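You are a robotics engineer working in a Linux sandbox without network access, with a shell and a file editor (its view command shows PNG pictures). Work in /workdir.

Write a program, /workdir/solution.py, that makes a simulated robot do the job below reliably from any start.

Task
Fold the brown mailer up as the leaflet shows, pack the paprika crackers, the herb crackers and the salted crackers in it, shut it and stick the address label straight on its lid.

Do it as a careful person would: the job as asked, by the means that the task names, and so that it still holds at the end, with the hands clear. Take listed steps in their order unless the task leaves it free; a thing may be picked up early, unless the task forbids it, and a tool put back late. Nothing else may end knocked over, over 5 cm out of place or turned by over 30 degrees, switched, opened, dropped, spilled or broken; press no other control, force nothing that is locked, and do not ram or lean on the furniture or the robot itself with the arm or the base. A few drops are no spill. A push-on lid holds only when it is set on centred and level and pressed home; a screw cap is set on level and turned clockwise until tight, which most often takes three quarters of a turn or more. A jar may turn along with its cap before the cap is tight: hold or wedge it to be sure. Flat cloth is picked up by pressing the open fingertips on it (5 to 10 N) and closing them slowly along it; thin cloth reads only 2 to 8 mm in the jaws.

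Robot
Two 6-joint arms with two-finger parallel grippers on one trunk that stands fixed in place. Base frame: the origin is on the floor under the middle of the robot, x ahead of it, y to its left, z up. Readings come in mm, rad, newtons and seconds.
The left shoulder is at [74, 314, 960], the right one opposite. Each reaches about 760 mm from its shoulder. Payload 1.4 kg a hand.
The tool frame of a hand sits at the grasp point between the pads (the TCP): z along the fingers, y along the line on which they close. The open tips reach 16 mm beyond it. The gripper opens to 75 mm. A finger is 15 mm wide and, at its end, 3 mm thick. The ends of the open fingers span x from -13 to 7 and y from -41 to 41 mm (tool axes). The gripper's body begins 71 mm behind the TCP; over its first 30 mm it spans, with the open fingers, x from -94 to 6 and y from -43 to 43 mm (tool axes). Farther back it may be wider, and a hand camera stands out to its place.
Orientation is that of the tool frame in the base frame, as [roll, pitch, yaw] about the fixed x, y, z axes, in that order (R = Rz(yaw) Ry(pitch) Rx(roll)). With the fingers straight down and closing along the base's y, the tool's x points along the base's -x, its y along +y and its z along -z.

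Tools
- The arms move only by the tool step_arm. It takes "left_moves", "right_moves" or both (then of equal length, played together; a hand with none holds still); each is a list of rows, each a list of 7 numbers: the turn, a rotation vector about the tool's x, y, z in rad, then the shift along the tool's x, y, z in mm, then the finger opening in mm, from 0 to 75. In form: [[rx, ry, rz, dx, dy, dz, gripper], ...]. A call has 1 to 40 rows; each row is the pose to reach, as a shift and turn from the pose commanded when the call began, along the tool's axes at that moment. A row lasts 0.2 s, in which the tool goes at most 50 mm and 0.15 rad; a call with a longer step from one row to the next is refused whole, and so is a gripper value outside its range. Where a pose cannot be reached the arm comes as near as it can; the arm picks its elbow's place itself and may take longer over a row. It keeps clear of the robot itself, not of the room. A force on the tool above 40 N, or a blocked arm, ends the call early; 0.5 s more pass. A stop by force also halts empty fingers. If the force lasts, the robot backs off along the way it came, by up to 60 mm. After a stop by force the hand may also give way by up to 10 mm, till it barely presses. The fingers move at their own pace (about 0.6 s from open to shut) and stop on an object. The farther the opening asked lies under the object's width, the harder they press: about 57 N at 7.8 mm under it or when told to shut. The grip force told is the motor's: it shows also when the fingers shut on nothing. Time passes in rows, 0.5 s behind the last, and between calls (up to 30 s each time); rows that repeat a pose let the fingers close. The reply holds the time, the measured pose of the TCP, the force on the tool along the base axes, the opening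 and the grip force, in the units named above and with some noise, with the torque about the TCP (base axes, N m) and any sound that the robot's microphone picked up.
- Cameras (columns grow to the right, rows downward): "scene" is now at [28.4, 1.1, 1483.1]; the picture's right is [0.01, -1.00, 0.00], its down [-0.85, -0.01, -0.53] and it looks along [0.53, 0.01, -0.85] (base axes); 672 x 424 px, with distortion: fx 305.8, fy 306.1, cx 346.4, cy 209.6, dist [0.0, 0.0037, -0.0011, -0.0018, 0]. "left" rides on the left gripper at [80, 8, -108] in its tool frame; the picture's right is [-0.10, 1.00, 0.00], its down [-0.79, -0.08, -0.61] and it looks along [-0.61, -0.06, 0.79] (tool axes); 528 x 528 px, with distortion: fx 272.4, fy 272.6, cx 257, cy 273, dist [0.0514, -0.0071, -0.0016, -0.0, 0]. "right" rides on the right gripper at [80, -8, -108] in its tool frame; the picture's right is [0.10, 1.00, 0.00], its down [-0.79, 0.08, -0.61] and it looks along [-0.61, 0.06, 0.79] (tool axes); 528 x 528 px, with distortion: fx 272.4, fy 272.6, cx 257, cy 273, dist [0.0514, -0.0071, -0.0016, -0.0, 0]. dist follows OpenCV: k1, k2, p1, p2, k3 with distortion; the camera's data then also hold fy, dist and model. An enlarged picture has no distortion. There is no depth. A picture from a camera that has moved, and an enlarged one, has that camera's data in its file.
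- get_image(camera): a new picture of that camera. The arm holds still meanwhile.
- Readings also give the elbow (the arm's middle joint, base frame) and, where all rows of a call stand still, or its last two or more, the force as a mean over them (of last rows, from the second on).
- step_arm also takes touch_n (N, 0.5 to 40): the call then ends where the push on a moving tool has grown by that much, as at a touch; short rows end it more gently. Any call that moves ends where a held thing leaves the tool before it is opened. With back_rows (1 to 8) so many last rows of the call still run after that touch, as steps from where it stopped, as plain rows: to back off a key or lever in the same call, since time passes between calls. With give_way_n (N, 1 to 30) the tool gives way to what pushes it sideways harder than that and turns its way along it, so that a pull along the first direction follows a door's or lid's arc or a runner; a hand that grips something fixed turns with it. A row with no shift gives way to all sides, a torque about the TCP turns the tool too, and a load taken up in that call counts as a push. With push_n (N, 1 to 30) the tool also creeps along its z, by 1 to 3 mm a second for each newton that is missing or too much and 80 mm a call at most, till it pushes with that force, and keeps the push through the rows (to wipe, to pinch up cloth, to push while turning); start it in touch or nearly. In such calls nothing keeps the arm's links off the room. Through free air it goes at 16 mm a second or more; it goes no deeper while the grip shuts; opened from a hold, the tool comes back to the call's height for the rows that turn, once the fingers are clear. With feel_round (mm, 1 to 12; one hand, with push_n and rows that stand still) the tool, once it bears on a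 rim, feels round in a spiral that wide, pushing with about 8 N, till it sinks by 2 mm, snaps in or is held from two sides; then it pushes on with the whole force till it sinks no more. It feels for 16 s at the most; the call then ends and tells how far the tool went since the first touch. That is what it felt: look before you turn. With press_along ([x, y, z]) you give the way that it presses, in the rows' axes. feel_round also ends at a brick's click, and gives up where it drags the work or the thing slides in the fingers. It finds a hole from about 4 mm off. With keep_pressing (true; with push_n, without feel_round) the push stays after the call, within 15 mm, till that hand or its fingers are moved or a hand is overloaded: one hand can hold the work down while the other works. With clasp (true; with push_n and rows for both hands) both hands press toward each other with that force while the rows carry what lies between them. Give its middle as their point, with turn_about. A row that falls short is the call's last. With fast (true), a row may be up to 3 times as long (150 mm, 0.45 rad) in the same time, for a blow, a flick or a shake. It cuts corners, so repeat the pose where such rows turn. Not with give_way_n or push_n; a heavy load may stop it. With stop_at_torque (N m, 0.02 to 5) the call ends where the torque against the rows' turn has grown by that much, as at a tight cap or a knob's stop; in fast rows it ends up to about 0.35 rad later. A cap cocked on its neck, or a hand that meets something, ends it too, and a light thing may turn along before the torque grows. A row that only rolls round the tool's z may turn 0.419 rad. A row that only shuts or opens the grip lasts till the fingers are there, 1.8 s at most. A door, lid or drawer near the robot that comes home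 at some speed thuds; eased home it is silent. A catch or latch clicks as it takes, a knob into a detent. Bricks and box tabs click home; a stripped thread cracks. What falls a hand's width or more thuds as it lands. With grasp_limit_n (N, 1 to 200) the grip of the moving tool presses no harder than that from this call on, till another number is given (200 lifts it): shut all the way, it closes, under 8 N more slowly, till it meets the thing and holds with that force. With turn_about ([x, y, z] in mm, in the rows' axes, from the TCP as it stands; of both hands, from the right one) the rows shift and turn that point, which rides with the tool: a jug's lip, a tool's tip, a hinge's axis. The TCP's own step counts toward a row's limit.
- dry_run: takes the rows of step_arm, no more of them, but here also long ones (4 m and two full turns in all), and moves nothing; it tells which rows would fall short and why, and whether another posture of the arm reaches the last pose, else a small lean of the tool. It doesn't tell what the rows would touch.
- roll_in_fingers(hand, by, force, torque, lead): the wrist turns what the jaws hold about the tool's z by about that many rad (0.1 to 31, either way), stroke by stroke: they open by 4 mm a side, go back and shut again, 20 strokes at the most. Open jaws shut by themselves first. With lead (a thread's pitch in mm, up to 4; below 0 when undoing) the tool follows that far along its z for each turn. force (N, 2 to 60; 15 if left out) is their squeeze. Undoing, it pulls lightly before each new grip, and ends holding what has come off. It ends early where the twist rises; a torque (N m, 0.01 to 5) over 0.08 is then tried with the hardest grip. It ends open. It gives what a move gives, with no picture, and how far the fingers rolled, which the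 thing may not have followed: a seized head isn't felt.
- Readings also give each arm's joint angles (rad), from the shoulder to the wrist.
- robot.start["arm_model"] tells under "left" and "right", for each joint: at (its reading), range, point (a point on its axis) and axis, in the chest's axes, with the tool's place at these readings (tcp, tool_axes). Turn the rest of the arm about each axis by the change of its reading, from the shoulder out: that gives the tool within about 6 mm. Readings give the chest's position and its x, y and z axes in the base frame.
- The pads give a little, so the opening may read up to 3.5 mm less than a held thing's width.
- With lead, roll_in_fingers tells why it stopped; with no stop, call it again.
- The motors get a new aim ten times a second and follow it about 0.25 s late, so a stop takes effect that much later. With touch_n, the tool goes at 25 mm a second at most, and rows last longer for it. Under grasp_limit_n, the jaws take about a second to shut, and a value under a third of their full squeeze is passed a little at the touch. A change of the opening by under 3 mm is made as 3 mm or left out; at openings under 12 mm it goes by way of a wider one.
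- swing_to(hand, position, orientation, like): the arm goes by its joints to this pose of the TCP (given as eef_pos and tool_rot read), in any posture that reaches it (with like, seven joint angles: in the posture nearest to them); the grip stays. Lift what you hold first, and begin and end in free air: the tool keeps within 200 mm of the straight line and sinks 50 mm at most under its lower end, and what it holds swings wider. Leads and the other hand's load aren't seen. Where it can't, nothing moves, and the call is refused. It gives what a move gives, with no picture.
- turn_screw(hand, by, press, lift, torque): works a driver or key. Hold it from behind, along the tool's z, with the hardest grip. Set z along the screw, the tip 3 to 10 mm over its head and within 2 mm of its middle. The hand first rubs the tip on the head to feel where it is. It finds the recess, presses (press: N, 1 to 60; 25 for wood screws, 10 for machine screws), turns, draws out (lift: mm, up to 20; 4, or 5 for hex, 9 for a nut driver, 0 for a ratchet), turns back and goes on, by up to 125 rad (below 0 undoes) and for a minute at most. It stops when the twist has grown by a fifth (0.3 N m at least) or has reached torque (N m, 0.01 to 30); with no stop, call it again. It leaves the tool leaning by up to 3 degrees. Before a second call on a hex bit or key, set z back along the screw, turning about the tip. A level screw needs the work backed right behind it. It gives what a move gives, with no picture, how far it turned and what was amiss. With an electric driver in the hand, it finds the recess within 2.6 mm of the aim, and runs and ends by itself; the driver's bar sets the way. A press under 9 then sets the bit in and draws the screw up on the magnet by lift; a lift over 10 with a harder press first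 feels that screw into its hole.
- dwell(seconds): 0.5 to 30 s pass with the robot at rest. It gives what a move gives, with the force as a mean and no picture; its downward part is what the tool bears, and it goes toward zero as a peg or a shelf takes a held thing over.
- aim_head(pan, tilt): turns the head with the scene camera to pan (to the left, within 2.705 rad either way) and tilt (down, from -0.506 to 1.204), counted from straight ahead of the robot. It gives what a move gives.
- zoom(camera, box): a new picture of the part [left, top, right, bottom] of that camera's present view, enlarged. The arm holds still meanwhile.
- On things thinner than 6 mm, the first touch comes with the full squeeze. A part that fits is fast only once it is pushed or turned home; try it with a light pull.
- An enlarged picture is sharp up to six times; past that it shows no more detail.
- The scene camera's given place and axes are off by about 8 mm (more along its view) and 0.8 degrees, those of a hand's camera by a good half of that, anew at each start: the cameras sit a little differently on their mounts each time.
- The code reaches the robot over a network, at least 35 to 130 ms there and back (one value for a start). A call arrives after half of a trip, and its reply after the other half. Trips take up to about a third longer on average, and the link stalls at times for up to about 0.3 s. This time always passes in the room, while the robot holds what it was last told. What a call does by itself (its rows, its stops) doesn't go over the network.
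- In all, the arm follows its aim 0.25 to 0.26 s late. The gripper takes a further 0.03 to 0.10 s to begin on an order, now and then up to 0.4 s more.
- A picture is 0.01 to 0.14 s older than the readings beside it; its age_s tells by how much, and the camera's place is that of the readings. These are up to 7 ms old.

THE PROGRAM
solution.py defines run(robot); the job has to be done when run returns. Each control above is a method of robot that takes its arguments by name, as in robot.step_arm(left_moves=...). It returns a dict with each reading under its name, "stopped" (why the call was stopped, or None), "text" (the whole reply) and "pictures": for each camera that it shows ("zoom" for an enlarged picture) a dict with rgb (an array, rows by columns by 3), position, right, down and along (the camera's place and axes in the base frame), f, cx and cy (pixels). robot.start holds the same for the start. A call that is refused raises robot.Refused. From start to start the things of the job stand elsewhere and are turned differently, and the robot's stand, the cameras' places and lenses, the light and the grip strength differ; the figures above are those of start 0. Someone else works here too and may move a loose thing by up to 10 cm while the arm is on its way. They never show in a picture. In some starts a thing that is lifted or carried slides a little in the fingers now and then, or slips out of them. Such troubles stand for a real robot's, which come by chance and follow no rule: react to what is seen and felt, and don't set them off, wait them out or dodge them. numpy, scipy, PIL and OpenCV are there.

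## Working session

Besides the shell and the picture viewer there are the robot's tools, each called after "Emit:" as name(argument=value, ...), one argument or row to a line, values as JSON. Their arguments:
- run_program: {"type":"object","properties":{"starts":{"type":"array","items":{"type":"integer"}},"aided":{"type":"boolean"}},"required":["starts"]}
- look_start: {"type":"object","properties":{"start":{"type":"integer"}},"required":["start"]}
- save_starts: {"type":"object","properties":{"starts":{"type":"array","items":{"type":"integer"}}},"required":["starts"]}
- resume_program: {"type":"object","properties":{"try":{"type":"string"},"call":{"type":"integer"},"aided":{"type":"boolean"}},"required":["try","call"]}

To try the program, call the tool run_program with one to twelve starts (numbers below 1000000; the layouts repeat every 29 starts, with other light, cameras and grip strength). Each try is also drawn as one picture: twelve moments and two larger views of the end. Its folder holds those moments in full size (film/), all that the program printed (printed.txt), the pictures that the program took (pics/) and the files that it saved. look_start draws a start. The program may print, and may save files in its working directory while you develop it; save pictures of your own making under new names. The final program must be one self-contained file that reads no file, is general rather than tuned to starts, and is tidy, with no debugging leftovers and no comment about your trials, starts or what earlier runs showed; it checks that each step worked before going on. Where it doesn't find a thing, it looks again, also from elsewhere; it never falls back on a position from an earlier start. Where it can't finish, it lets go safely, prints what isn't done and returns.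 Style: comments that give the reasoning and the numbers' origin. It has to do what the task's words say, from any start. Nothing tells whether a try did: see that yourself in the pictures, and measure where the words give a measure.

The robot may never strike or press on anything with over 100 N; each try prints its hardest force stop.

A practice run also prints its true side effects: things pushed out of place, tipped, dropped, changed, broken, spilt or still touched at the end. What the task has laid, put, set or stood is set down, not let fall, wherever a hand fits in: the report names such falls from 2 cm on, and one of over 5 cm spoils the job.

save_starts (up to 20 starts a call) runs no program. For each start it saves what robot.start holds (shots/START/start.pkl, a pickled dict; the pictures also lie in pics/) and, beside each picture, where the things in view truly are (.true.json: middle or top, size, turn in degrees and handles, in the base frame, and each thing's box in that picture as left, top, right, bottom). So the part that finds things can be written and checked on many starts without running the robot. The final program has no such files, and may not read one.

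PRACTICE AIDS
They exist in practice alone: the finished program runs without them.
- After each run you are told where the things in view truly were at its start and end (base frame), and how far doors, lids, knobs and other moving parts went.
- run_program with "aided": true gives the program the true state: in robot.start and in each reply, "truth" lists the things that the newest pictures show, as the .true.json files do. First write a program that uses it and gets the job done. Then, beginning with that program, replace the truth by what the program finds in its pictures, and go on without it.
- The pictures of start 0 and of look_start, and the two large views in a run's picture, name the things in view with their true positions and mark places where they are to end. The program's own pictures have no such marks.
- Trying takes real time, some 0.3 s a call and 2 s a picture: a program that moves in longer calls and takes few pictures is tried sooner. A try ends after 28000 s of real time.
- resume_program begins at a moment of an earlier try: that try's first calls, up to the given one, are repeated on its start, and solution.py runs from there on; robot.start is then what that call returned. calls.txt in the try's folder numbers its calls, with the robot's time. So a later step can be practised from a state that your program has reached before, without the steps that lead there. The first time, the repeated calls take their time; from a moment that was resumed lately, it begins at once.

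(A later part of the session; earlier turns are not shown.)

View /workdir/pics/a.png

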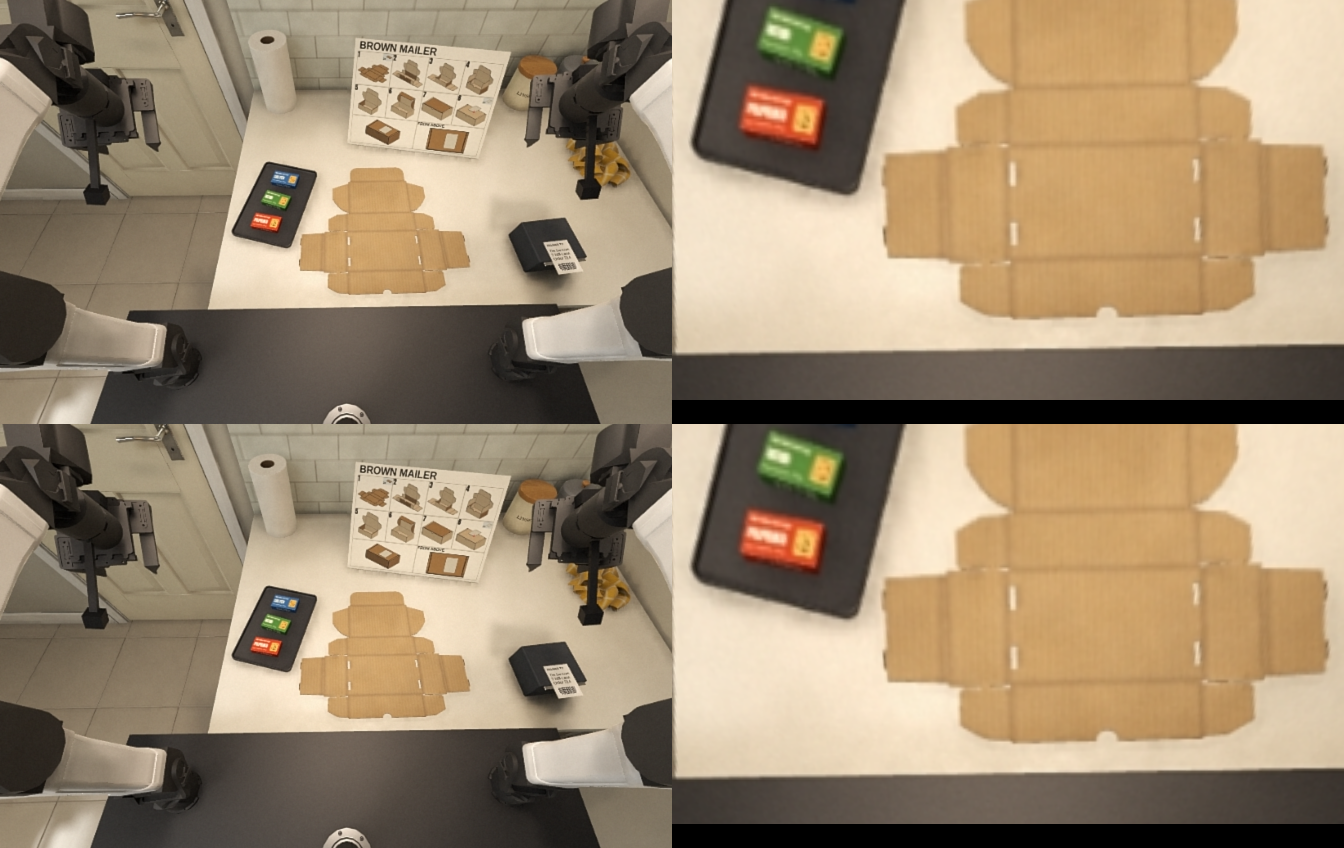

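```bash
cd /workdir; cat m/a_geom.py | sed -n 60,228p; cat m/f_plan.py
```

```text
def exp_rot(v):
    """Matrices of rotation vectors (rad)."""
    v = np.asarray(v, float)
    return Rotation.from_rotvec(v.reshape(-1, 3)).as_matrix().reshape(v.shape[:-1] + (3, 3))


def log_rot(R):
    """Rotation vectors (rad) of matrices."""
    return Rotation.from_matrix(R.reshape(-1, 3, 3)).as_rotvec().reshape(R.shape[:-1])


def rot(axis, deg):
    return exp_rot(unit(axis) * np.radians(deg)[..., None])


def frame(z, y):
    """Tool axes with the fingers along z, closing as nearly along y as they can."""
    z = unit(z)
    x = unit(np.cross(y, z))
    return np.stack([x, np.cross(z, x), z], -1)


def apply(R, v):
    return (R @ v[..., None])[..., 0]


def leaning(toward, tilt, spin):
    """Fingers down, spun about the vertical, the hand then leant over toward an azimuth."""
    return rot(Z, toward) @ rot(Y, tilt) @ rot(Z, spin - toward) @ DOWN


def grid(*values):
    """All combinations of the values, one a row."""
    return np.stack(np.meshgrid(*values), -1).reshape(-1, len(values)).astype(float)


def newton_step(misses, size, scale, firm=0):
    """One Gauss-Newton step on `misses`, which takes a batch of steps. Misses far beyond `scale` count
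    for little, but for the last `firm` ones. Returns the step, the misses left, and the normal matrix."""
    batch = misses(np.vstack([np.zeros(size), 0.01 * np.eye(size)]))
    slopes, step = (batch[1:] - batch[0]).T / 0.01, np.zeros(size)
    scale = np.r_[np.full(len(slopes) - firm, scale), np.full(firm, np.inf)]
    for _ in range(6):
        weighted = slopes.T / (1 + ((batch[0] + slopes @ step) / scale) ** 2)
        step = -np.linalg.solve(weighted @ slopes, weighted @ batch[0])
    return step, batch[0] + slopes @ step, weighted @ slopes


# A block is an obstacle: its middle, its axes and its half sizes.
Block = namedtuple('Block', 'centre axes half')


def block_gap(points, block):
    """Signed distance from points to a block."""
    d = np.abs((points - block.centre) @ block.axes) - block.half
    return norm(np.maximum(d, 0)) + np.minimum(d.max(-1), 0)


# ------------------------------------------------------------------ the arms

# Link sizes and joint ranges are those of robot.start["arm_model"]. The joints are
# counted alike on both sides: yaw, shoulder, elbow, wrist pitch, wrist yaw, roll.
# The program's own tool point is the middle between the fingertips, 16 mm past the TCP.
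TIP = 16.0
UPPER_ARM, FOREARM, WRIST, HAND = 264.0, np.array([245.0, 0, 60]), 74.0, np.array([44.0, 0, 166.3 + TIP])
AHEAD = np.array([[0, 0, 1.0], [0, 1, 0], [-1, 0, 0]])
LOWEST = np.array([-2.5, -1.54, -1.535, -1.536, -1.536, -2.06])
HIGHEST = np.array([2.5, 2.06, 1.48, 1.536, 1.536, 2.06])
TRUNK = Block(np.array([0, 0, 500.0]), np.eye(3), np.array([166, 700, 360.0]))  # the arms refuse to enter it


def shoulder(side):
    return np.array([60, 300.0 * side, 960])


def forward(side, q):
    """Fingertip point, tool axes, and a point and an axis of each joint."""
    q = np.asarray(q, float)
    R0 = exp_rot(Z * q[..., 0:1])
    R1 = R0 @ exp_rot(Y * q[..., 1:2])
    R2 = R1 @ exp_rot(Y * q[..., 2:3])
    R3 = R2 @ exp_rot(Y * q[..., 3:4])
    R = R3 @ exp_rot(Z * q[..., 4:5]) @ exp_rot(X * q[..., 5:6]) @ AHEAD
    p1 = shoulder(side) + 20 * R0[..., 0]
    p2 = p1 + UPPER_ARM * R1[..., 2]
    p3 = p2 + R2 @ FOREARM
    p4 = p3 + WRIST * R3[..., 0]
    points = np.stack([p1 - 20 * R0[..., 0], p1, p2, p3, p4, p4], -2)
    axes = np.stack([R0[..., 2], R0[..., 1], R0[..., 1], R0[..., 1], R3[..., 2], R[..., 2]], -2)
    return p4 + R @ HAND, R, points, axes


def inverse(side, P, R):
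    """Joint angles for a fingertip pose, and how far (rad) they stay from the nearest limit."""
    W = P - R @ HAND - shoulder(side)
    yaw = np.arctan2(W[..., 1], W[..., 0])
    L = exp_rot(-Z * yaw[..., None]) @ R
    pitch = (np.arctan2(-L[..., 2, 2], L[..., 0, 2]) + 1.8) % (2 * np.pi) - 1.8
    swing = np.arcsin(np.clip(L[..., 1, 2], -1, 1))
    T = exp_rot(-Z * swing[..., None]) @ exp_rot(-Y * pitch[..., None]) @ L
    out = np.hypot(W[..., 0], W[..., 1]) - 20 - WRIST * np.cos(pitch)
    up = W[..., 2] + WRIST * np.sin(pitch)
    fore = norm(FOREARM)
    stretch = (out ** 2 + up ** 2 - UPPER_ARM ** 2 - fore ** 2) / (2 * UPPER_ARM * fore)
    bend = np.arccos(np.clip(stretch, -1, 1))
    lift = np.arctan2(out, up) - np.arctan2(fore * np.sin(bend), UPPER_ARM + fore * np.cos(bend))
    elbow = bend - np.arctan2(FOREARM[0], FOREARM[2])
    q = np.stack([yaw, lift, elbow, pitch - lift - elbow, swing, np.arctan2(T[..., 2, 1], T[..., 1, 1])], -1)
    room = np.minimum(q - LOWEST, HIGHEST - q).min(-1)
    return q, np.minimum(room, np.minimum(bend - 0.3, (0.98 - stretch) * 5))  # a straight elbow is a limit too


def robot_joints(side, q):
    """The seven angles by which the robot itself names this posture."""
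    return [-side * q[0], q[1], 0.0, q[2] + np.pi / 2, q[3], np.pi / 2 + side * q[4], -side * q[5]]


def weight_torque(side, q):
    """Torque (N m) of the arm's own weight on each joint, from rough link masses."""
    P, R, points, axes = forward(side, q)
    middles = np.concatenate([(points[..., 1:4, :] + points[..., 2:5, :]) / 2, points[..., 4:5, :],
                              (P + R @ [-44, 0, -101])[..., None, :]], -2)
    borne = np.triu(np.ones((6, 5)), -1) * [1.5, 1.0, 0.45, 0.4, 0.7]
    lever = borne @ middles - borne.sum(1)[:, None] * points
    return (np.cross(lever, -9.81e-3 * Z) * axes).sum(-1)


# The hand as points and balls (x, y, z, radius) from the fingertips, measured in the scene
# camera's pictures. A finger is a wedge that widens toward -x; its y counts from the pad.
FINGER = np.array([(7, 0, z, 0) for z in np.linspace(0, -71, 6)]
                  + [(-6, 0, 0, 0), (-25, 0, -24, 0), (-47, 0, -46, 0), (-68, 0, -64, 0), (-94, 0, -73, 0),
                     (7, 3, 0, 0), (-6, 3, 0, 0), (7, 4.5, -15, 0), (-15, 4.5, -12, 0), (7, 6.5, -30, 0),
                     (-30, 6.5, -30, 0), (7, 15, -51, 0), (-52, 15, -51, 0)]
                  + [(x, 25, -72, 0) for x in np.linspace(7, -94, 5)], float)
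PALM = np.array([(x, y, -95, 9) for x in (-86, -65, -44, -23, -2) for y in (-37, -12, 12, 37)]
                + [(-44, 0, z, 30) for z in (-126, -151, -176, -201)]
                + [(x, 0, -136, 8) for x in (0, 20, 40, 60)] + [(80, 0, -128, 14)], float)
RADII = np.r_[np.zeros(2 * len(FINGER)), PALM[:, 3], 33, 33, 34, 34, [40] * 5]
FEW = np.r_[0, 5, 10, 20, 23, len(FINGER) + np.array([0, 5, 10, 20, 23]), 2 * len(FINGER):len(RADII)]
NEAR_TIP = np.r_[np.tile(norm(FINGER[:, :3]) < 35, 2), np.zeros(len(RADII) - 2 * len(FINGER), bool)]


def arm_balls(side, q, opening):
    """Middles of the balls (see RADII) that make up fingers, palm, wrist and forearm."""
    P, R, points, axes = forward(side, q)
    finger = FINGER[:, :3] + Y * np.asarray(opening)[..., None, None] / 2
    palm = np.broadcast_to(PALM[:, :3], finger.shape[:-2] + (len(PALM), 3))
    hand = P[..., None, :] + np.concatenate([finger, finger * [1, -1, 1], palm], -2) @ transposed(R)
    elbow, bend, wrist = (points[..., k, :] for k in (2, 3, 4))
    arm = ([wrist + axes[..., 4, :] * k for k in (47, 70)] + [bend, (bend + wrist) / 2]
           + [bend + (elbow - bend) * k for k in (0.12, 0.3, 0.5, 0.7, 1)])
    return np.concatenate([hand, np.stack(arm, -2)], -2)


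def hand_gap(P, R, opening, points):
    """Rough distance from a hand to the nearest of some points; each part is cut out by planes."""
    local = ((points - P[..., None, :]) @ R).astype(np.float32)
    x, y, z = local[..., 0], np.abs(local[..., 1]), local[..., 2]
    out = y - opening / 2
    parts = [(-out, z, -46 - z, x - 7, (-x - 6) * 0.746 + z * 0.665, (out - 3) * 0.98 + z * 0.2),  # finger's end
             (-out, z + 46, -87 - z, x - 7, -x - 95, (-x - 47) * 0.5 + (z + 46) * 0.867, out - 25,
              (out - 13) * 0.9 + (z + 46) * 0.43),  # finger's root
             (x - 7, -x - 95, y - 46, z + 87, -104 - z),  # rail
             (np.hypot(x + 44, y) - 30, z + 104, -215 - z),  # motor
             (np.abs(x - 80) - 15, y - 22, np.abs(z + 124) - 16),  # camera
             (x - 70, -x - 15, y - 9, np.abs(z + 136) - 8)]  # its stem
    return np.min([np.maximum.reduce(part) for part in parts], 0).min(-1)


# ------------------------------------------------------------------ planning

class Rehearsal:
    """Stands in for the job while some work is run through: it moves nothing and notes the poses."""

    def __init__(self, job):
        self.angles, self.holds, self.rolled = dict(job.angles), dict(job.holds), set(job.rolled)
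        self.lead, self.label_hold = job.lead, job.label_hold
        self.arms = {hand: Arm(side) for hand, side in SIDE.items()}
        self.tray_room = 0  # how far the card has to be from the tray
        self.aims = {hand: job.aim(hand) for hand in SIDE if job.holds[hand]}
        self.moments, self.lids = [dict(self.aims)], [lid_block(self.angles)]
        self.edge_line = -OVERHANG_AT * X, Y

    def aim(self, hand):
        return loaded(self.aims[hand])

    def move(self, hand, way=None):
        self.aims.pop(hand, None)
        if way:
            self.go({hand: [way]})

    def go(self, ways, *pace, **options):
        for k in range(max(len(way) for way in ways.values())):
            for hand, way in ways.items():
                self.aims[hand] = filled(way[min(k, len(way) - 1)], self.aims.get(hand, at(opening=40)))
            noted = self.moments[-1]
            if any(hand not in noted or norm(way.P - noted[hand].P) + 60 * norm(way.R - noted[hand].R).max()
                   + 1.5 * norm(way.load - noted[hand].load) > 12 for hand, way in self.aims.items()):
                self.moments.append(dict(self.aims))
                self.lids.append(lid_block(self.angles))

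    def release(self):
        self.aims, self.holds = {}, dict.fromkeys(SIDE)

    park = release

    def sense(self, *anything):
        """There is nothing to see, feel or hear in a rehearsal, and all goes well."""
        return True

    def width(self, hand):
        return 0

    def label_in_jaws(self, hand):
        return np.zeros(3)

    look = stays_put = expect_grip = expect_at = hears_click = sense


def lid_block(angles):
    """The lid with its flaps as an obstacle, in the mailer's frame."""
    R, t = folded(angles)['lid']
    return Block(R @ [195, 0, 0] + t, R, np.array([80, 130, 2]))


def shortfall(value, wanted):
    return np.maximum(0, wanted - value) ** 2


def best_place(job, work, places=None):
    """The place for the mailer at which work(job) has the most reach and room, and what is still lacking there."""
    rehearsal = Rehearsal(job)
    work(rehearsal)
    if places is not None:
        return cheapest(job, rehearsal, places)

    def on_table(where):
        return where[where[:, 0] - WALL_X * cos(where[:, 2]) - SIDE_Y * np.abs(sin(where[:, 2])) > job.edge_x]
    places = grid(np.arange(300, 481, 20), job.place[1] + np.arange(-120, 121, 20), np.arange(-50, 51, 10))
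    rough = cheapest(job, rehearsal, on_table(places))[0]
    return cheapest(job, rehearsal, on_table(np.vstack([rough + grid((-10, 0, 10), (-10, 0, 10), (-5, 0, 5)), job.place])))


def cheapest(job, rehearsal, places):
    def in_room(points, where):
        return np.c_[where[:, :2], np.full(len(where), job.table_z)][:, None] + points @ transposed(rot(Z, where[:, 2]))

    # The card has to stay 15 mm from other things, also on its way.
    cost = 0.05 * norm(places[:, :2] - job.place[:2]) + 0.2 * np.abs(places[:, 2] - job.place[2])
    for share, angles in ((0.35, job.angles), (0.7, job.angles), (1, job.angles), (1, rehearsal.angles)):
        card = in_room(card_points(angles, ['base'])[::4], job.place + share * (places - job.place))
        gap = np.min([block_gap(card, block).min(1) for block in job.things.values()], 0)
        cost += 2 * shortfall(gap, 15 * share) + 1000 * (gap < 0)
    if 'tray' in job.things:
        above_tray = job.things['tray']._replace(half=TRAY / 2 + 300 * Z)
        cost += 0.1 * shortfall(block_gap(card, above_tray).min(1), rehearsal.tray_room)
    # Joints should stay 0.3 rad from their limits.
    moments, joints = rehearsal.moments, {}
    used = {hand: np.array([hand in moment for moment in moments]) for hand in SIDE}
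    ways = {hand: [moment[hand] for moment in moments if hand in moment] for hand in SIDE if used[hand].any()}
    kept = np.argsort(cost)[:600]
    places, cost = places[kept], cost[kept]
    for hand, way in ways.items():
        joints[hand], room = job.arms[hand].solve(in_room(np.array([w.P for w in way]), places),
                                                  rot(Z, places[:, 2])[:, None] @ np.array([w.R for w in way]))
        cost += 3000 * shortfall(room.min(1), 0.3) + 3000 * shortfall(room.min(1), 0.1)
    # The arms' clearance is dear to compute, so the places are taken in the order of their cost so far.
    best = None, np.inf
    for batch in np.array_split(np.argsort(cost), len(cost) // 25 + 1):
        if cost[batch[0]] >= best[1]:
            break
        balls = {hand: job.arms[hand].balls(joints[hand][batch], [w.opening for w in way]) for hand, way in ways.items()}
        total = cost[batch] + sum(0.5 * shortfall(job.things_gap(b).min(1), 22) for b in balls.values())
        for hand, way in ways.items():
            loads = 1.25 * np.array([w.load for w in way]).reshape(-1, 2, 3)  # a second try presses harder
            wrench = (loads @ transposed(rot(Z, places[batch, 2]))[:, None]).reshape(len(batch), -1, 6)
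            gaps = job.arms[hand].trunk_gap(joints[hand][batch], [w.opening for w in way], wrench)
            total += 0.5 * shortfall(gaps.min(1) - job.margin, 24)
            # The wrist may brush the standing lid, but not push it over.
            lids = [lid for lid, moment in zip(rehearsal.lids, moments) if hand in moment]
            wrist = (balls[hand][..., -9:, :] - in_room(np.zeros((1, 3)), places[batch])[:, None]) \
                @ rot(Z, places[batch, 2])[:, None]
            gaps = block_gap(wrist, Block(np.array([lid.centre for lid in lids])[:, None],
                                          np.array([lid.axes for lid in lids]), lids[0].half)) - RADII[-9:]
            total += 0.04 * shortfall(gaps.min((1, 2)), 0)
        both = used['left'] & used['right']
        if both.any():
            total += 0.3 * shortfall(arms_gap(*(balls[hand][:, both[used[hand]]] for hand in SIDE)).min(1), 15)
        best = min(best, (places[batch[total.argmin()]], total.min()), key=lambda pair: pair[1])
    return best


def route(job, hand, stations):
    """Waypoints through (fingertip point, card points) stations that keep the hand clear and turn it little."""
    leans = leaning(*(grid(range(40, 181, 20), (25, 40, 52), range(-180, 180, 20)) * [SIDE[hand], 1, 1]).T)
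    turn = np.degrees(np.arccos(np.clip((leans.reshape(-1, 9) @ leans.reshape(-1, 9).T - 1) / 2, -1, 1)))
    total, came_from = np.zeros(len(leans)), []
    for P, card in stations:
        q, room = job.arms[hand].solve(job.origin + job.axes @ P, job.axes @ leans)
        gap = np.full(len(leans), -50.0)
        gap[room > 0.12] = job.clearance(hand, q[room > 0.12], 0, card[norm(card - P) < 150])
        onward = total[:, None] + turn ** 2 / 100 + turn / 10
        came_from.append(onward.argmin(0))
        total = onward.min(0) + shortfall(gap, 12)
    chosen = [total.argmin()]
    for before in came_from[:0:-1]:
        chosen.insert(0, before[chosen[0]])
    return [at(P, leans[k], 0) for (P, _), k in zip(stations, chosen)]
```

```bash
cd /workdir; cat m/c_motion.py; grep -h "^gauge" runs/0[89]*/log.txt | awk '{print}' | cut -c1-110 | sort -u | awk 'NR%3==0' | head -50
```

```text
# ------------------------------------------------------------------ moving

# A waypoint: fingertip point, tool axes, opening, and the force (N) and moment (N m) that
# the hand is to put on the card, all in the mailer's frame. None keeps what was before.
At = namedtuple('At', 'P R opening load')
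# One row of a move: the joints to command, the true joints they lead to, the opening,
# on which side of its friction each joint sits (-1 to 1), and the load.
Row = namedtuple('Row', 'command q opening drag load')

# A carried thing: its name, how far it reaches from the fingertips, and the joints at which it was taken.
Burden = namedtuple('Burden', 'name radius taken_at')

# Friction stops each joint this far short of its command, and the motors act as springs
# (N m per rad); both come from comparing commands with readings.
FRICTION = np.radians([0.12, 0.71, 0.45, 0.33, 0.41, 0.28])
BACKLASH = np.radians([0.11, 0.03, 0, 0, 0, 0.03])  # by this the true joint trails its reading as well
STIFFNESS = np.array([80.0, 80, 80, 10, 10, 10])
NO_LOAD = np.zeros(6)


def at(P=None, R=None, opening=None, force=(0, 0, 0), moment=(0, 0, 0)):
    return At(None if P is None else np.asarray(P, float), R, opening, np.r_[force, moment].astype(float))


def loaded(way, force=(0, 0, 0), moment=(0, 0, 0)):
    return at(*way[:3], force, moment)


def opened(way, opening):
    return way._replace(opening=opening)


def filled(way, last):
    return At(*(old if new is None else new for old, new in zip(last, way)))


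def turned(way, R, about):
    return way._replace(P=about + R @ (way.P - about), R=R @ way.R)


def shifted(way, by):
    return way._replace(P=way.P + by)


def drawn_back(way, by, opening=None):
    return at(way.P - by * way.R[:, 2], way.R, way.opening if opening is None else opening)


def pressing(P, newtons):
    """Bear down on P in small steps; a sudden load would trip the force stop."""
    return [at(P, force=-f * Z) for f in np.linspace(0, newtons, int(newtons / 2.5) + 2)]


def read_joints(side, P, R):
    return inverse(side, np.asarray(P) + TIP * R[:, 2], R)[0]


def park_joints(side):
    """High, and out of the scene camera's view of the table."""
    return np.radians([8 * side, -5, 0, 58, 12 * side, 0])


def tcp_poses(side, q):
    P, R, _, _ = forward(side, q)
    return P - TIP * R[..., 2], R


def joint_steps(side, q0, q1):
    """Joint angles from q0 to q1 in as few rows as step_arm's limits (50 mm, 0.15 rad) allow."""
    count = 1
    while True:
        q = np.linspace(q0, q1, count + 1)
        P, R = tcp_poses(side, q)
        over = max(norm(np.diff(P, axis=0)).max() / 48, norm(log_rot(transposed(R[:-1]) @ R[1:])).max() / 0.145,
                   np.abs(q[1] - q[0]).max() / 0.25)
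        if over <= 1:
            return q[1:]
        count = max(count + 1, int(count * over))


class Arm:
    def __init__(self, side):
        self.side = side
        self.offset, self.sag, self.shift, self.tilt = np.zeros(6), np.zeros(6), np.zeros(3), np.eye(3)  # calibrated
        self.row = None  # the last row played
        self.burden = None  # the loose thing that the hand carries
        self.lost = False  # a stop has reset the robot's command, so it is known only roughly

    @property
    def parked(self):
        return np.abs(self.row.q - park_joints(self.side)).max() < 0.1

    def error(self, q):
        """True joint angles less those read."""
        return self.offset + self.sag * weight_torque(self.side, q)

    def to_room(self, points):
        """The arm's foot sits a little off its stated place."""
        return (points - shoulder(self.side)) @ self.tilt.T + shoulder(self.side) + self.shift

    def pose(self, q):
        P, R, _, _ = forward(self.side, q)
        return self.to_room(P), self.tilt @ R

    def balls(self, q, opening):
        return self.to_room(arm_balls(self.side, q, opening))

    def solve(self, P, R):
        foot = shoulder(self.side)
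        return inverse(self.side, (P - self.shift - foot) @ self.tilt + foot, self.tilt.T @ R)

    def rest_at(self, command, opening):
        self.row = Row(command, command + self.error(command), opening, np.zeros(6), NO_LOAD)

    def deflection(self, q, wrench):
        """How far the joints give way while the fingertips put this force and moment on something."""
        P, _, points, axes = forward(self.side, q)
        torque = apply(np.cross(axes, P[..., None, :] - points), wrench[..., :3]) / 1000 + apply(axes, wrench[..., 3:])
        return torque / STIFFNESS

    def trunk_gap(self, q, opening, wrench):
        """The robot guards its trunk against the commanded pose, which under load lies well beyond the true one."""
        command = q - self.error(q) + self.deflection(q, wrench)
        return (block_gap(arm_balls(self.side, command, opening), TRUNK) - RADII).min(-1)

    def rows_to(self, last, q, opening, drag, load=NO_LOAD, wrench=NO_LOAD):
        """Rows that end truly at q; the command leads by friction and by the wrench's deflection."""
        lead = (FRICTION + BACKLASH) * drag + self.deflection(q, wrench) - self.error(q)
        command = np.clip(q + lead, LOWEST + 0.005, HIGHEST - 0.005)
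        return [Row(c, q, opening, drag, load) for c in joint_steps(self.side, last.command, command)]

    def joints_for(self, P, R):
        """Inverse kinematics that, at a joint's limit, keeps the point and gives up a little of the turn."""
        q, room = self.solve(P, R)
        if room < 0.07:
            def miss(joints):
                there, axes = self.pose(joints)
                return np.r_[there - P, 30 * log_rot(axes @ R.T)]
            low, high = LOWEST + [0, 0, 0.5, 0, 0, 0] + 0.06, HIGHEST - 0.06
            fit = least_squares(miss, np.clip(q, low + 1e-3, high - 1e-3), bounds=(low, high), max_nfev=15)
            if norm(fit.fun[:3]) > 4 or norm(fit.fun[3:]) > 30 * np.radians(14):
                raise Trouble('a pose is out of reach')
            q = fit.x
        return q


class Hands:
    """Both arms, moved in the frame of the mailer, and the room that they have to keep clear of."""

    def __init__(self, robot):
        self.robot, self.reply = robot, robot.start
        self.arms = {hand: Arm(side) for hand, side in SIDE.items()}
        for hand, arm in self.arms.items():
            arm.rest_at(self.reading(hand), self.width(hand))
        self.table_z, self.edge_x = TABLE_Z, 0.0
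        self.things = {}  # obstacles, as blocks
        self.angles = dict.fromkeys(PANELS, 0.0)
        self.place = np.zeros(3)  # x, y and turn of the mailer
        self.holds = dict.fromkeys(SIDE)  # the panel that each hand grips
        self.heard = ''
        self.margin = 0.0  # extra distance to keep from the trunk

    @property
    def origin(self):
        return np.array([*self.place[:2], self.table_z])

    @property
    def axes(self):
        return rot(Z, self.place[2])

    @property
    def edge_line(self):
        """A point of the table's edge and its direction, in the mailer's frame."""
        return self.axes[0] * (self.edge_x - self.place[0]), self.axes[1]

    def card(self):
        return card_points(self.angles)

    def reading(self, hand):
        R = Rotation.from_euler('xyz', self.reply[hand + '_tool_rot']).as_matrix()
        return read_joints(SIDE[hand], self.reply[hand + '_eef_pos'], R)

    def width(self, hand):
        return self.reply[hand + '_grip_width']

    def aim(self, hand):
        """The waypoint that the hand was last sent to, without its load."""
        arm = self.arms[hand]
        return self.waypoint(hand, arm.row.q, arm.row.opening)

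    def waypoint(self, hand, q, opening):
        P, R = self.arms[hand].pose(q)
        return at(self.axes.T @ (P - self.origin), self.axes.T @ R, opening)

    def joints_for(self, hand, way):
        return self.arms[hand].joints_for(self.origin + self.axes @ way.P, self.axes @ way.R)

    def rows_along(self, hand, ways, step, turn):
        arm = self.arms[hand]
        rows, last = [arm.row], self.aim(hand)._replace(load=arm.row.load)
        for way in ways:
            way = filled(way, last)
            twist = log_rot(last.R.T @ way.R)
            count = int(np.ceil(max(1, norm(way.P - last.P) / step, norm(twist) / turn,
                                    norm(way.load[:3] - last.load[:3]) / 5)))
            for k in np.arange(1, count + 1) / count:
                q = self.joints_for(hand, at(last.P + k * (way.P - last.P), last.R @ exp_rot(k * twist)))
                drag = np.clip(rows[-1].drag + (q - rows[-1].q) / np.radians(0.08), -1, 1)
                load = last.load + k * (way.load - last.load)
                rows += arm.rows_to(rows[-1], q, way.opening, drag, load, (load.reshape(2, 3) @ self.axes.T).ravel())
            last = way
        return rows[1:]

    def go(self, ways, step=35, turn=0.11, **options):
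        """Straight lines through each hand's waypoints, at most `step` mm and `turn` rad a row."""
        self.play({hand: self.rows_along(hand, way, step, turn) for hand, way in ways.items()}, **options)

    def play(self, rows, **options):
        """Play rows for one hand or both, in as many calls as it takes."""
        stops = 0
        while rows:
            count = max(len(r) for r in rows.values())
            rows = {hand: r + r[-1:] * (count - len(r)) for hand, r in rows.items()}
            idle = {hand: [arm.row] for hand, arm in self.arms.items() if hand not in rows}
            done = self.send({hand: r[:40] for hand, r in rows.items()}, options)
            stops += bool(self.reply['stopped'])
            if self.reply['stopped'] and stops == 1:  # a last row that was cut short gets one more chance
                done = min(done, count - 1)
            rows = {hand: r[done:] for hand, r in rows.items() if r[done:]}
            if self.reply['stopped']:
                if stops > 4:
                    raise Trouble('the move keeps being stopped')
                # After a harmless stop the hands take up their commands again, also one that only holds the work.
                rows.update({hand: r for hand, r in idle.items() if r[0].load.any()})
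                for hand, (first, *rest) in rows.items():
                    lead_in = joint_steps(SIDE[hand], self.arms[hand].row.command, first.command)
                    rows[hand] = [first._replace(command=c) for c in lead_in] + rest

    def send(self, rows, options):
        """One call of step_arm; returns how many of the rows were played."""
        moves = {}
        for hand, part in rows.items():
            P, R = tcp_poses(SIDE[hand], np.array([row.command for row in [self.arms[hand].row] + part]))
            moves[hand + '_moves'] = np.c_[log_rot(R[0].T @ R[1:]), (P[1:] - P[0]) @ R[0],
                                           np.clip([row.opening for row in part], 0, 75)].tolist()
        try:
            self.reply = self.robot.step_arm(**moves, **options)
        except self.robot.Refused as refusal:
            raise Trouble(f'a move was refused: {refusal}')
        self.heard += ' '.join(line for line in self.reply['text'].split('\n') if line.startswith('heard'))
        stop = self.reply['stopped']
        stopped_in = re.search(r'row (\d+)', stop or '')
        done = min(len(part), int(stopped_in[1])) if stopped_in else len(part)
        for hand, part in rows.items():
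            self.arms[hand].row = part[done - 1]
        if stop:
            for hand in SIDE:
                self.reset(hand)
            # Card that slides between open fingers is taken for a lost load; that is harmless.
            if 'left the tool' not in stop or any(self.arms[hand].burden for hand in rows):
                raise Trouble(f'the arm was stopped: {stop}')
        elif any('out of reach' in key for key in self.reply):
            self.fell_short([hand for hand in rows if any(f'{hand} hand out of reach' in key for key in self.reply)])
        return done

    def reset(self, hand):
        """The robot has made the hand's present pose its command."""
        self.arms[hand].rest_at(self.reading(hand), self.arms[hand].row.opening)
        self.arms[hand].lost = True

    def fell_short(self, hands):
        """The robot has held commands back from its trunk or its other arm; by a little, that does no harm."""
        self.margin += 4
        worst = max(map(self.miss, hands), default=0)
        for hand in hands:
            self.arms[hand].lost = True
            if not self.arms[hand].row.load.any():
                self.reset(hand)
        if worst > 15:
            raise Trouble('a pose is out of reach')

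    def miss(self, hand):
        """How far the fingertips are from where they were sent."""
        return norm(self.waypoint(hand, self.true_joints(hand), 0).P - self.aim(hand).P)

    def carry(self, hand, place, way=None):
        """Slide the mailer to a new place, by the hand that holds it at this waypoint."""
        way, steps = way or self.aim(hand), np.linspace(self.place - place, 0, 4)[1:]
        self.place = np.array(place)
        self.go({hand: [shifted(turned(way, rot(Z, turn), 0), [x, y, 0] @ self.axes) for x, y, turn in steps]}, 15, 0.05)

    def true_joints(self, hand):
        q = self.reading(hand)
        return q + self.arms[hand].error(q)

    def swing(self, hand, command):
        """An absolute move; after it the robot's command is known exactly again."""
        arm = self.arms[hand]
        P, R = tcp_poses(arm.side, command)
        try:
            self.reply = self.robot.swing_to(hand=hand, position=P.tolist(), like=robot_joints(arm.side, command),
                                             orientation=Rotation.from_matrix(R).as_euler('xyz').tolist())
        except self.robot.Refused as refusal:
            raise Trouble(f'a swing was refused: {refusal}')
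        arm.rest_at(command, arm.row.opening)
        arm.lost = False

    def things_gap(self, balls):
        """Least distance from arm balls to what stands on the table."""
        return (np.min([block_gap(balls, block) for block in self.things.values()], 0) - RADII).min(-1)

    def clearance(self, hand, q, opening, card):
        """Least distance from an arm in postures q to the room, the other arm and points of the card."""
        arm, second = self.arms[hand], self.arms[other(hand)]
        balls, card = arm.balls(q, opening), card @ self.axes.T + self.origin
        table = Block(np.array([self.edge_x + 400, 0, self.table_z - 40]), np.eye(3), np.array([400, 900, 43]))
        gaps = [self.things_gap(balls), (block_gap(balls, TRUNK) - RADII).min(-1) - self.margin,
                (block_gap(balls, table) - RADII)[..., ~NEAR_TIP].min(-1),  # the fingertips may touch it
                arms_gap(balls, second.balls(second.row.q, second.row.opening)), hand_gap(*arm.pose(q), opening, card),
                (norm(balls[..., -9:, None, :] - card[::5]).min(-1) - RADII[-9:]).min(-1)]  # the forearm
        if arm.burden:
            gaps.append(norm(arm.pose(q)[0][..., None, :] - card).min(-1) - arm.burden.radius)
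        return np.min(gaps, 0)

    def find_way(self, hand, goal, opening):
        """Postures that lead to the goal: straight if that is clear, else over a few nearby ones."""
        side, start, card = SIDE[hand], self.arms[hand].row.q, self.card()
        along = np.linspace(0, 1, 14)[:, None]
        direct = self.clearance(hand, start + along * (goal - start), opening, card)
        if direct[1:-1].min() >= min(25, direct[0], direct[-1]) and direct[3:-3].min() > 15:
            return [goal]
        nodes = [start, goal, park_joints(side)]
        for q in (start, goal):
            P, R, _, _ = forward(side, q)
            near = [50 * Z, -60 * R[:, 2], 120 * Z - 30 * R[:, 2], 60 * Z + 70 * side * Y, 90 * Z - 70 * X,
                    200 * Z - 60 * X]
            joints, room = inverse(side, P + np.array(near), R)
            nodes += list(joints[room > 0.07])
        nodes = np.array(nodes)
        cost = np.zeros((len(nodes), len(nodes)))
        for i, j in zip(*np.triu_indices(len(nodes), 1)):
            q = nodes[i] + along * (nodes[j] - nodes[i])
            gap = self.clearance(hand, q, opening, card[::2])
            length = norm(np.diff(forward(side, q)[0], axis=0)).sum() + 60 * np.abs(nodes[j] - nodes[i]).max()
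            cost[i, j] = 20 + length * (1 + np.mean(np.maximum(0, 25 - gap) ** 2) / 15 + 50 * (gap[1:-1].min() < 3))
        onward = dijkstra(cost, directed=False, indices=1, return_predecessors=True)[1]
        way = [onward[0]]
        while way[-1] != 1:
            way.append(onward[way[-1]])
        return nodes[way]

    def transit_rows(self, hand, way):
        arm = self.arms[hand]
        goal = park_joints(arm.side) if way is None else self.joints_for(hand, way)
        opening = arm.row.opening if way is None or way.opening is None else way.opening
        rows = [arm.row]
        postures = self.find_way(hand, goal, max(opening, arm.row.opening))
        for k, q in enumerate(postures):
            rows += arm.rows_to(rows[-1], q, opening if k >= len(postures) - 2 else arm.row.opening,
                                np.sign(q - rows[-1].q))
        return rows[1:]

    def move(self, hand, way=None):
        """Bring a hand through free air to a waypoint, or with none to its parking place."""
        arm = self.arms[hand]
        self.play({hand: self.transit_rows(hand, way)})
        if arm.lost:
            with suppress(Trouble):  # the next transit tries again
                self.swing(hand, arm.row.command)

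    def park(self):
        for hand, arm in self.arms.items():
            if arm.lost or not arm.parked:
                self.move(hand)


def arms_gap(one, two):
    """Distance between two arms, less 10 mm for the corners that their balls leave out."""
    gaps = norm(one[..., FEW, None, :] - two[..., None, FEW, :]) - RADII[FEW, None] - RADII[FEW]
    return gaps.min((-1, -2)) - 10


gauge [ 450. -120.    0.] [ 448.4 -117.1    0.5] table 740.7234088907674 284.0 {'leaflet': array([ 869.5, -117
gauge [349.  -9.   6.] [342.5  -6.6   6. ] table 740.7166758285374 229.0 {'leaflet': array([767.9,  -6.6, 890.
gauge [350.  -6.   4.] [349.1  -2.8   4.8] table 740.5496283043468 234.0 {'leaflet': array([773.7,  -2.8, 890.
gauge [387. -47.  12.] [386.9 -42.6  12.6] table 740.079465166435 282.0 {'leaflet': array([814.3, -42.6, 890.1
gauge [400. -20.   0.] [399.1 -20.8   0.2] table 740.4721572779645 236.0 {'leaflet': array([819.8, -20.8, 890.
gauge [408. -48.  -3.] [401.  -45.4  -2.1] table 741.1037206112463 279.0 {'leaflet': array([823.5, -45.4, 891.
gauge [415. -60.  -5.] [413.1 -65.1  -5.2] table 739.8899506556196 283.0 {'leaflet': array([838. , -65.1, 889.
gauge [426.  37.   7.] [422.   39.9   7.1] table 739.7782332315828 282.0 {'leaflet': array([847.9,  39.9, 889.
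gauge [434. -57.   4.] [435.6 -58.1   3.7] table 740.1845901091285 287.0 {'leaflet': array([859.4, -58.1, 890.
gauge [451.  -2.  13.] [444.7  -1.7  13.5] table 741.015855286399 329.0 {'leaflet': array([872.2,  -1.7, 891. 
gauge [455. -81.  -6.] [455.3 -80.8  -5.2] table 739.5736463610134 335.0 {'leaflet': array([880.2, -80.8, 889.
gauge [468. 118.   5.] [466.7 117.2   4.8] table 740.2022703094062 333.0 {'leaflet': array([891.4, 117.2, 890.
gauge [477. 100.  15.] [476.5 101.1  15.3] table 740.16995632115 337.0 {'leaflet': array([904. , 101.1, 890.2]
gauge [477. 116.   8.] [465.7 111.3   8. ] table 743.2014601357444 323.0 {'leaflet': array([892. , 111.3, 893.
```

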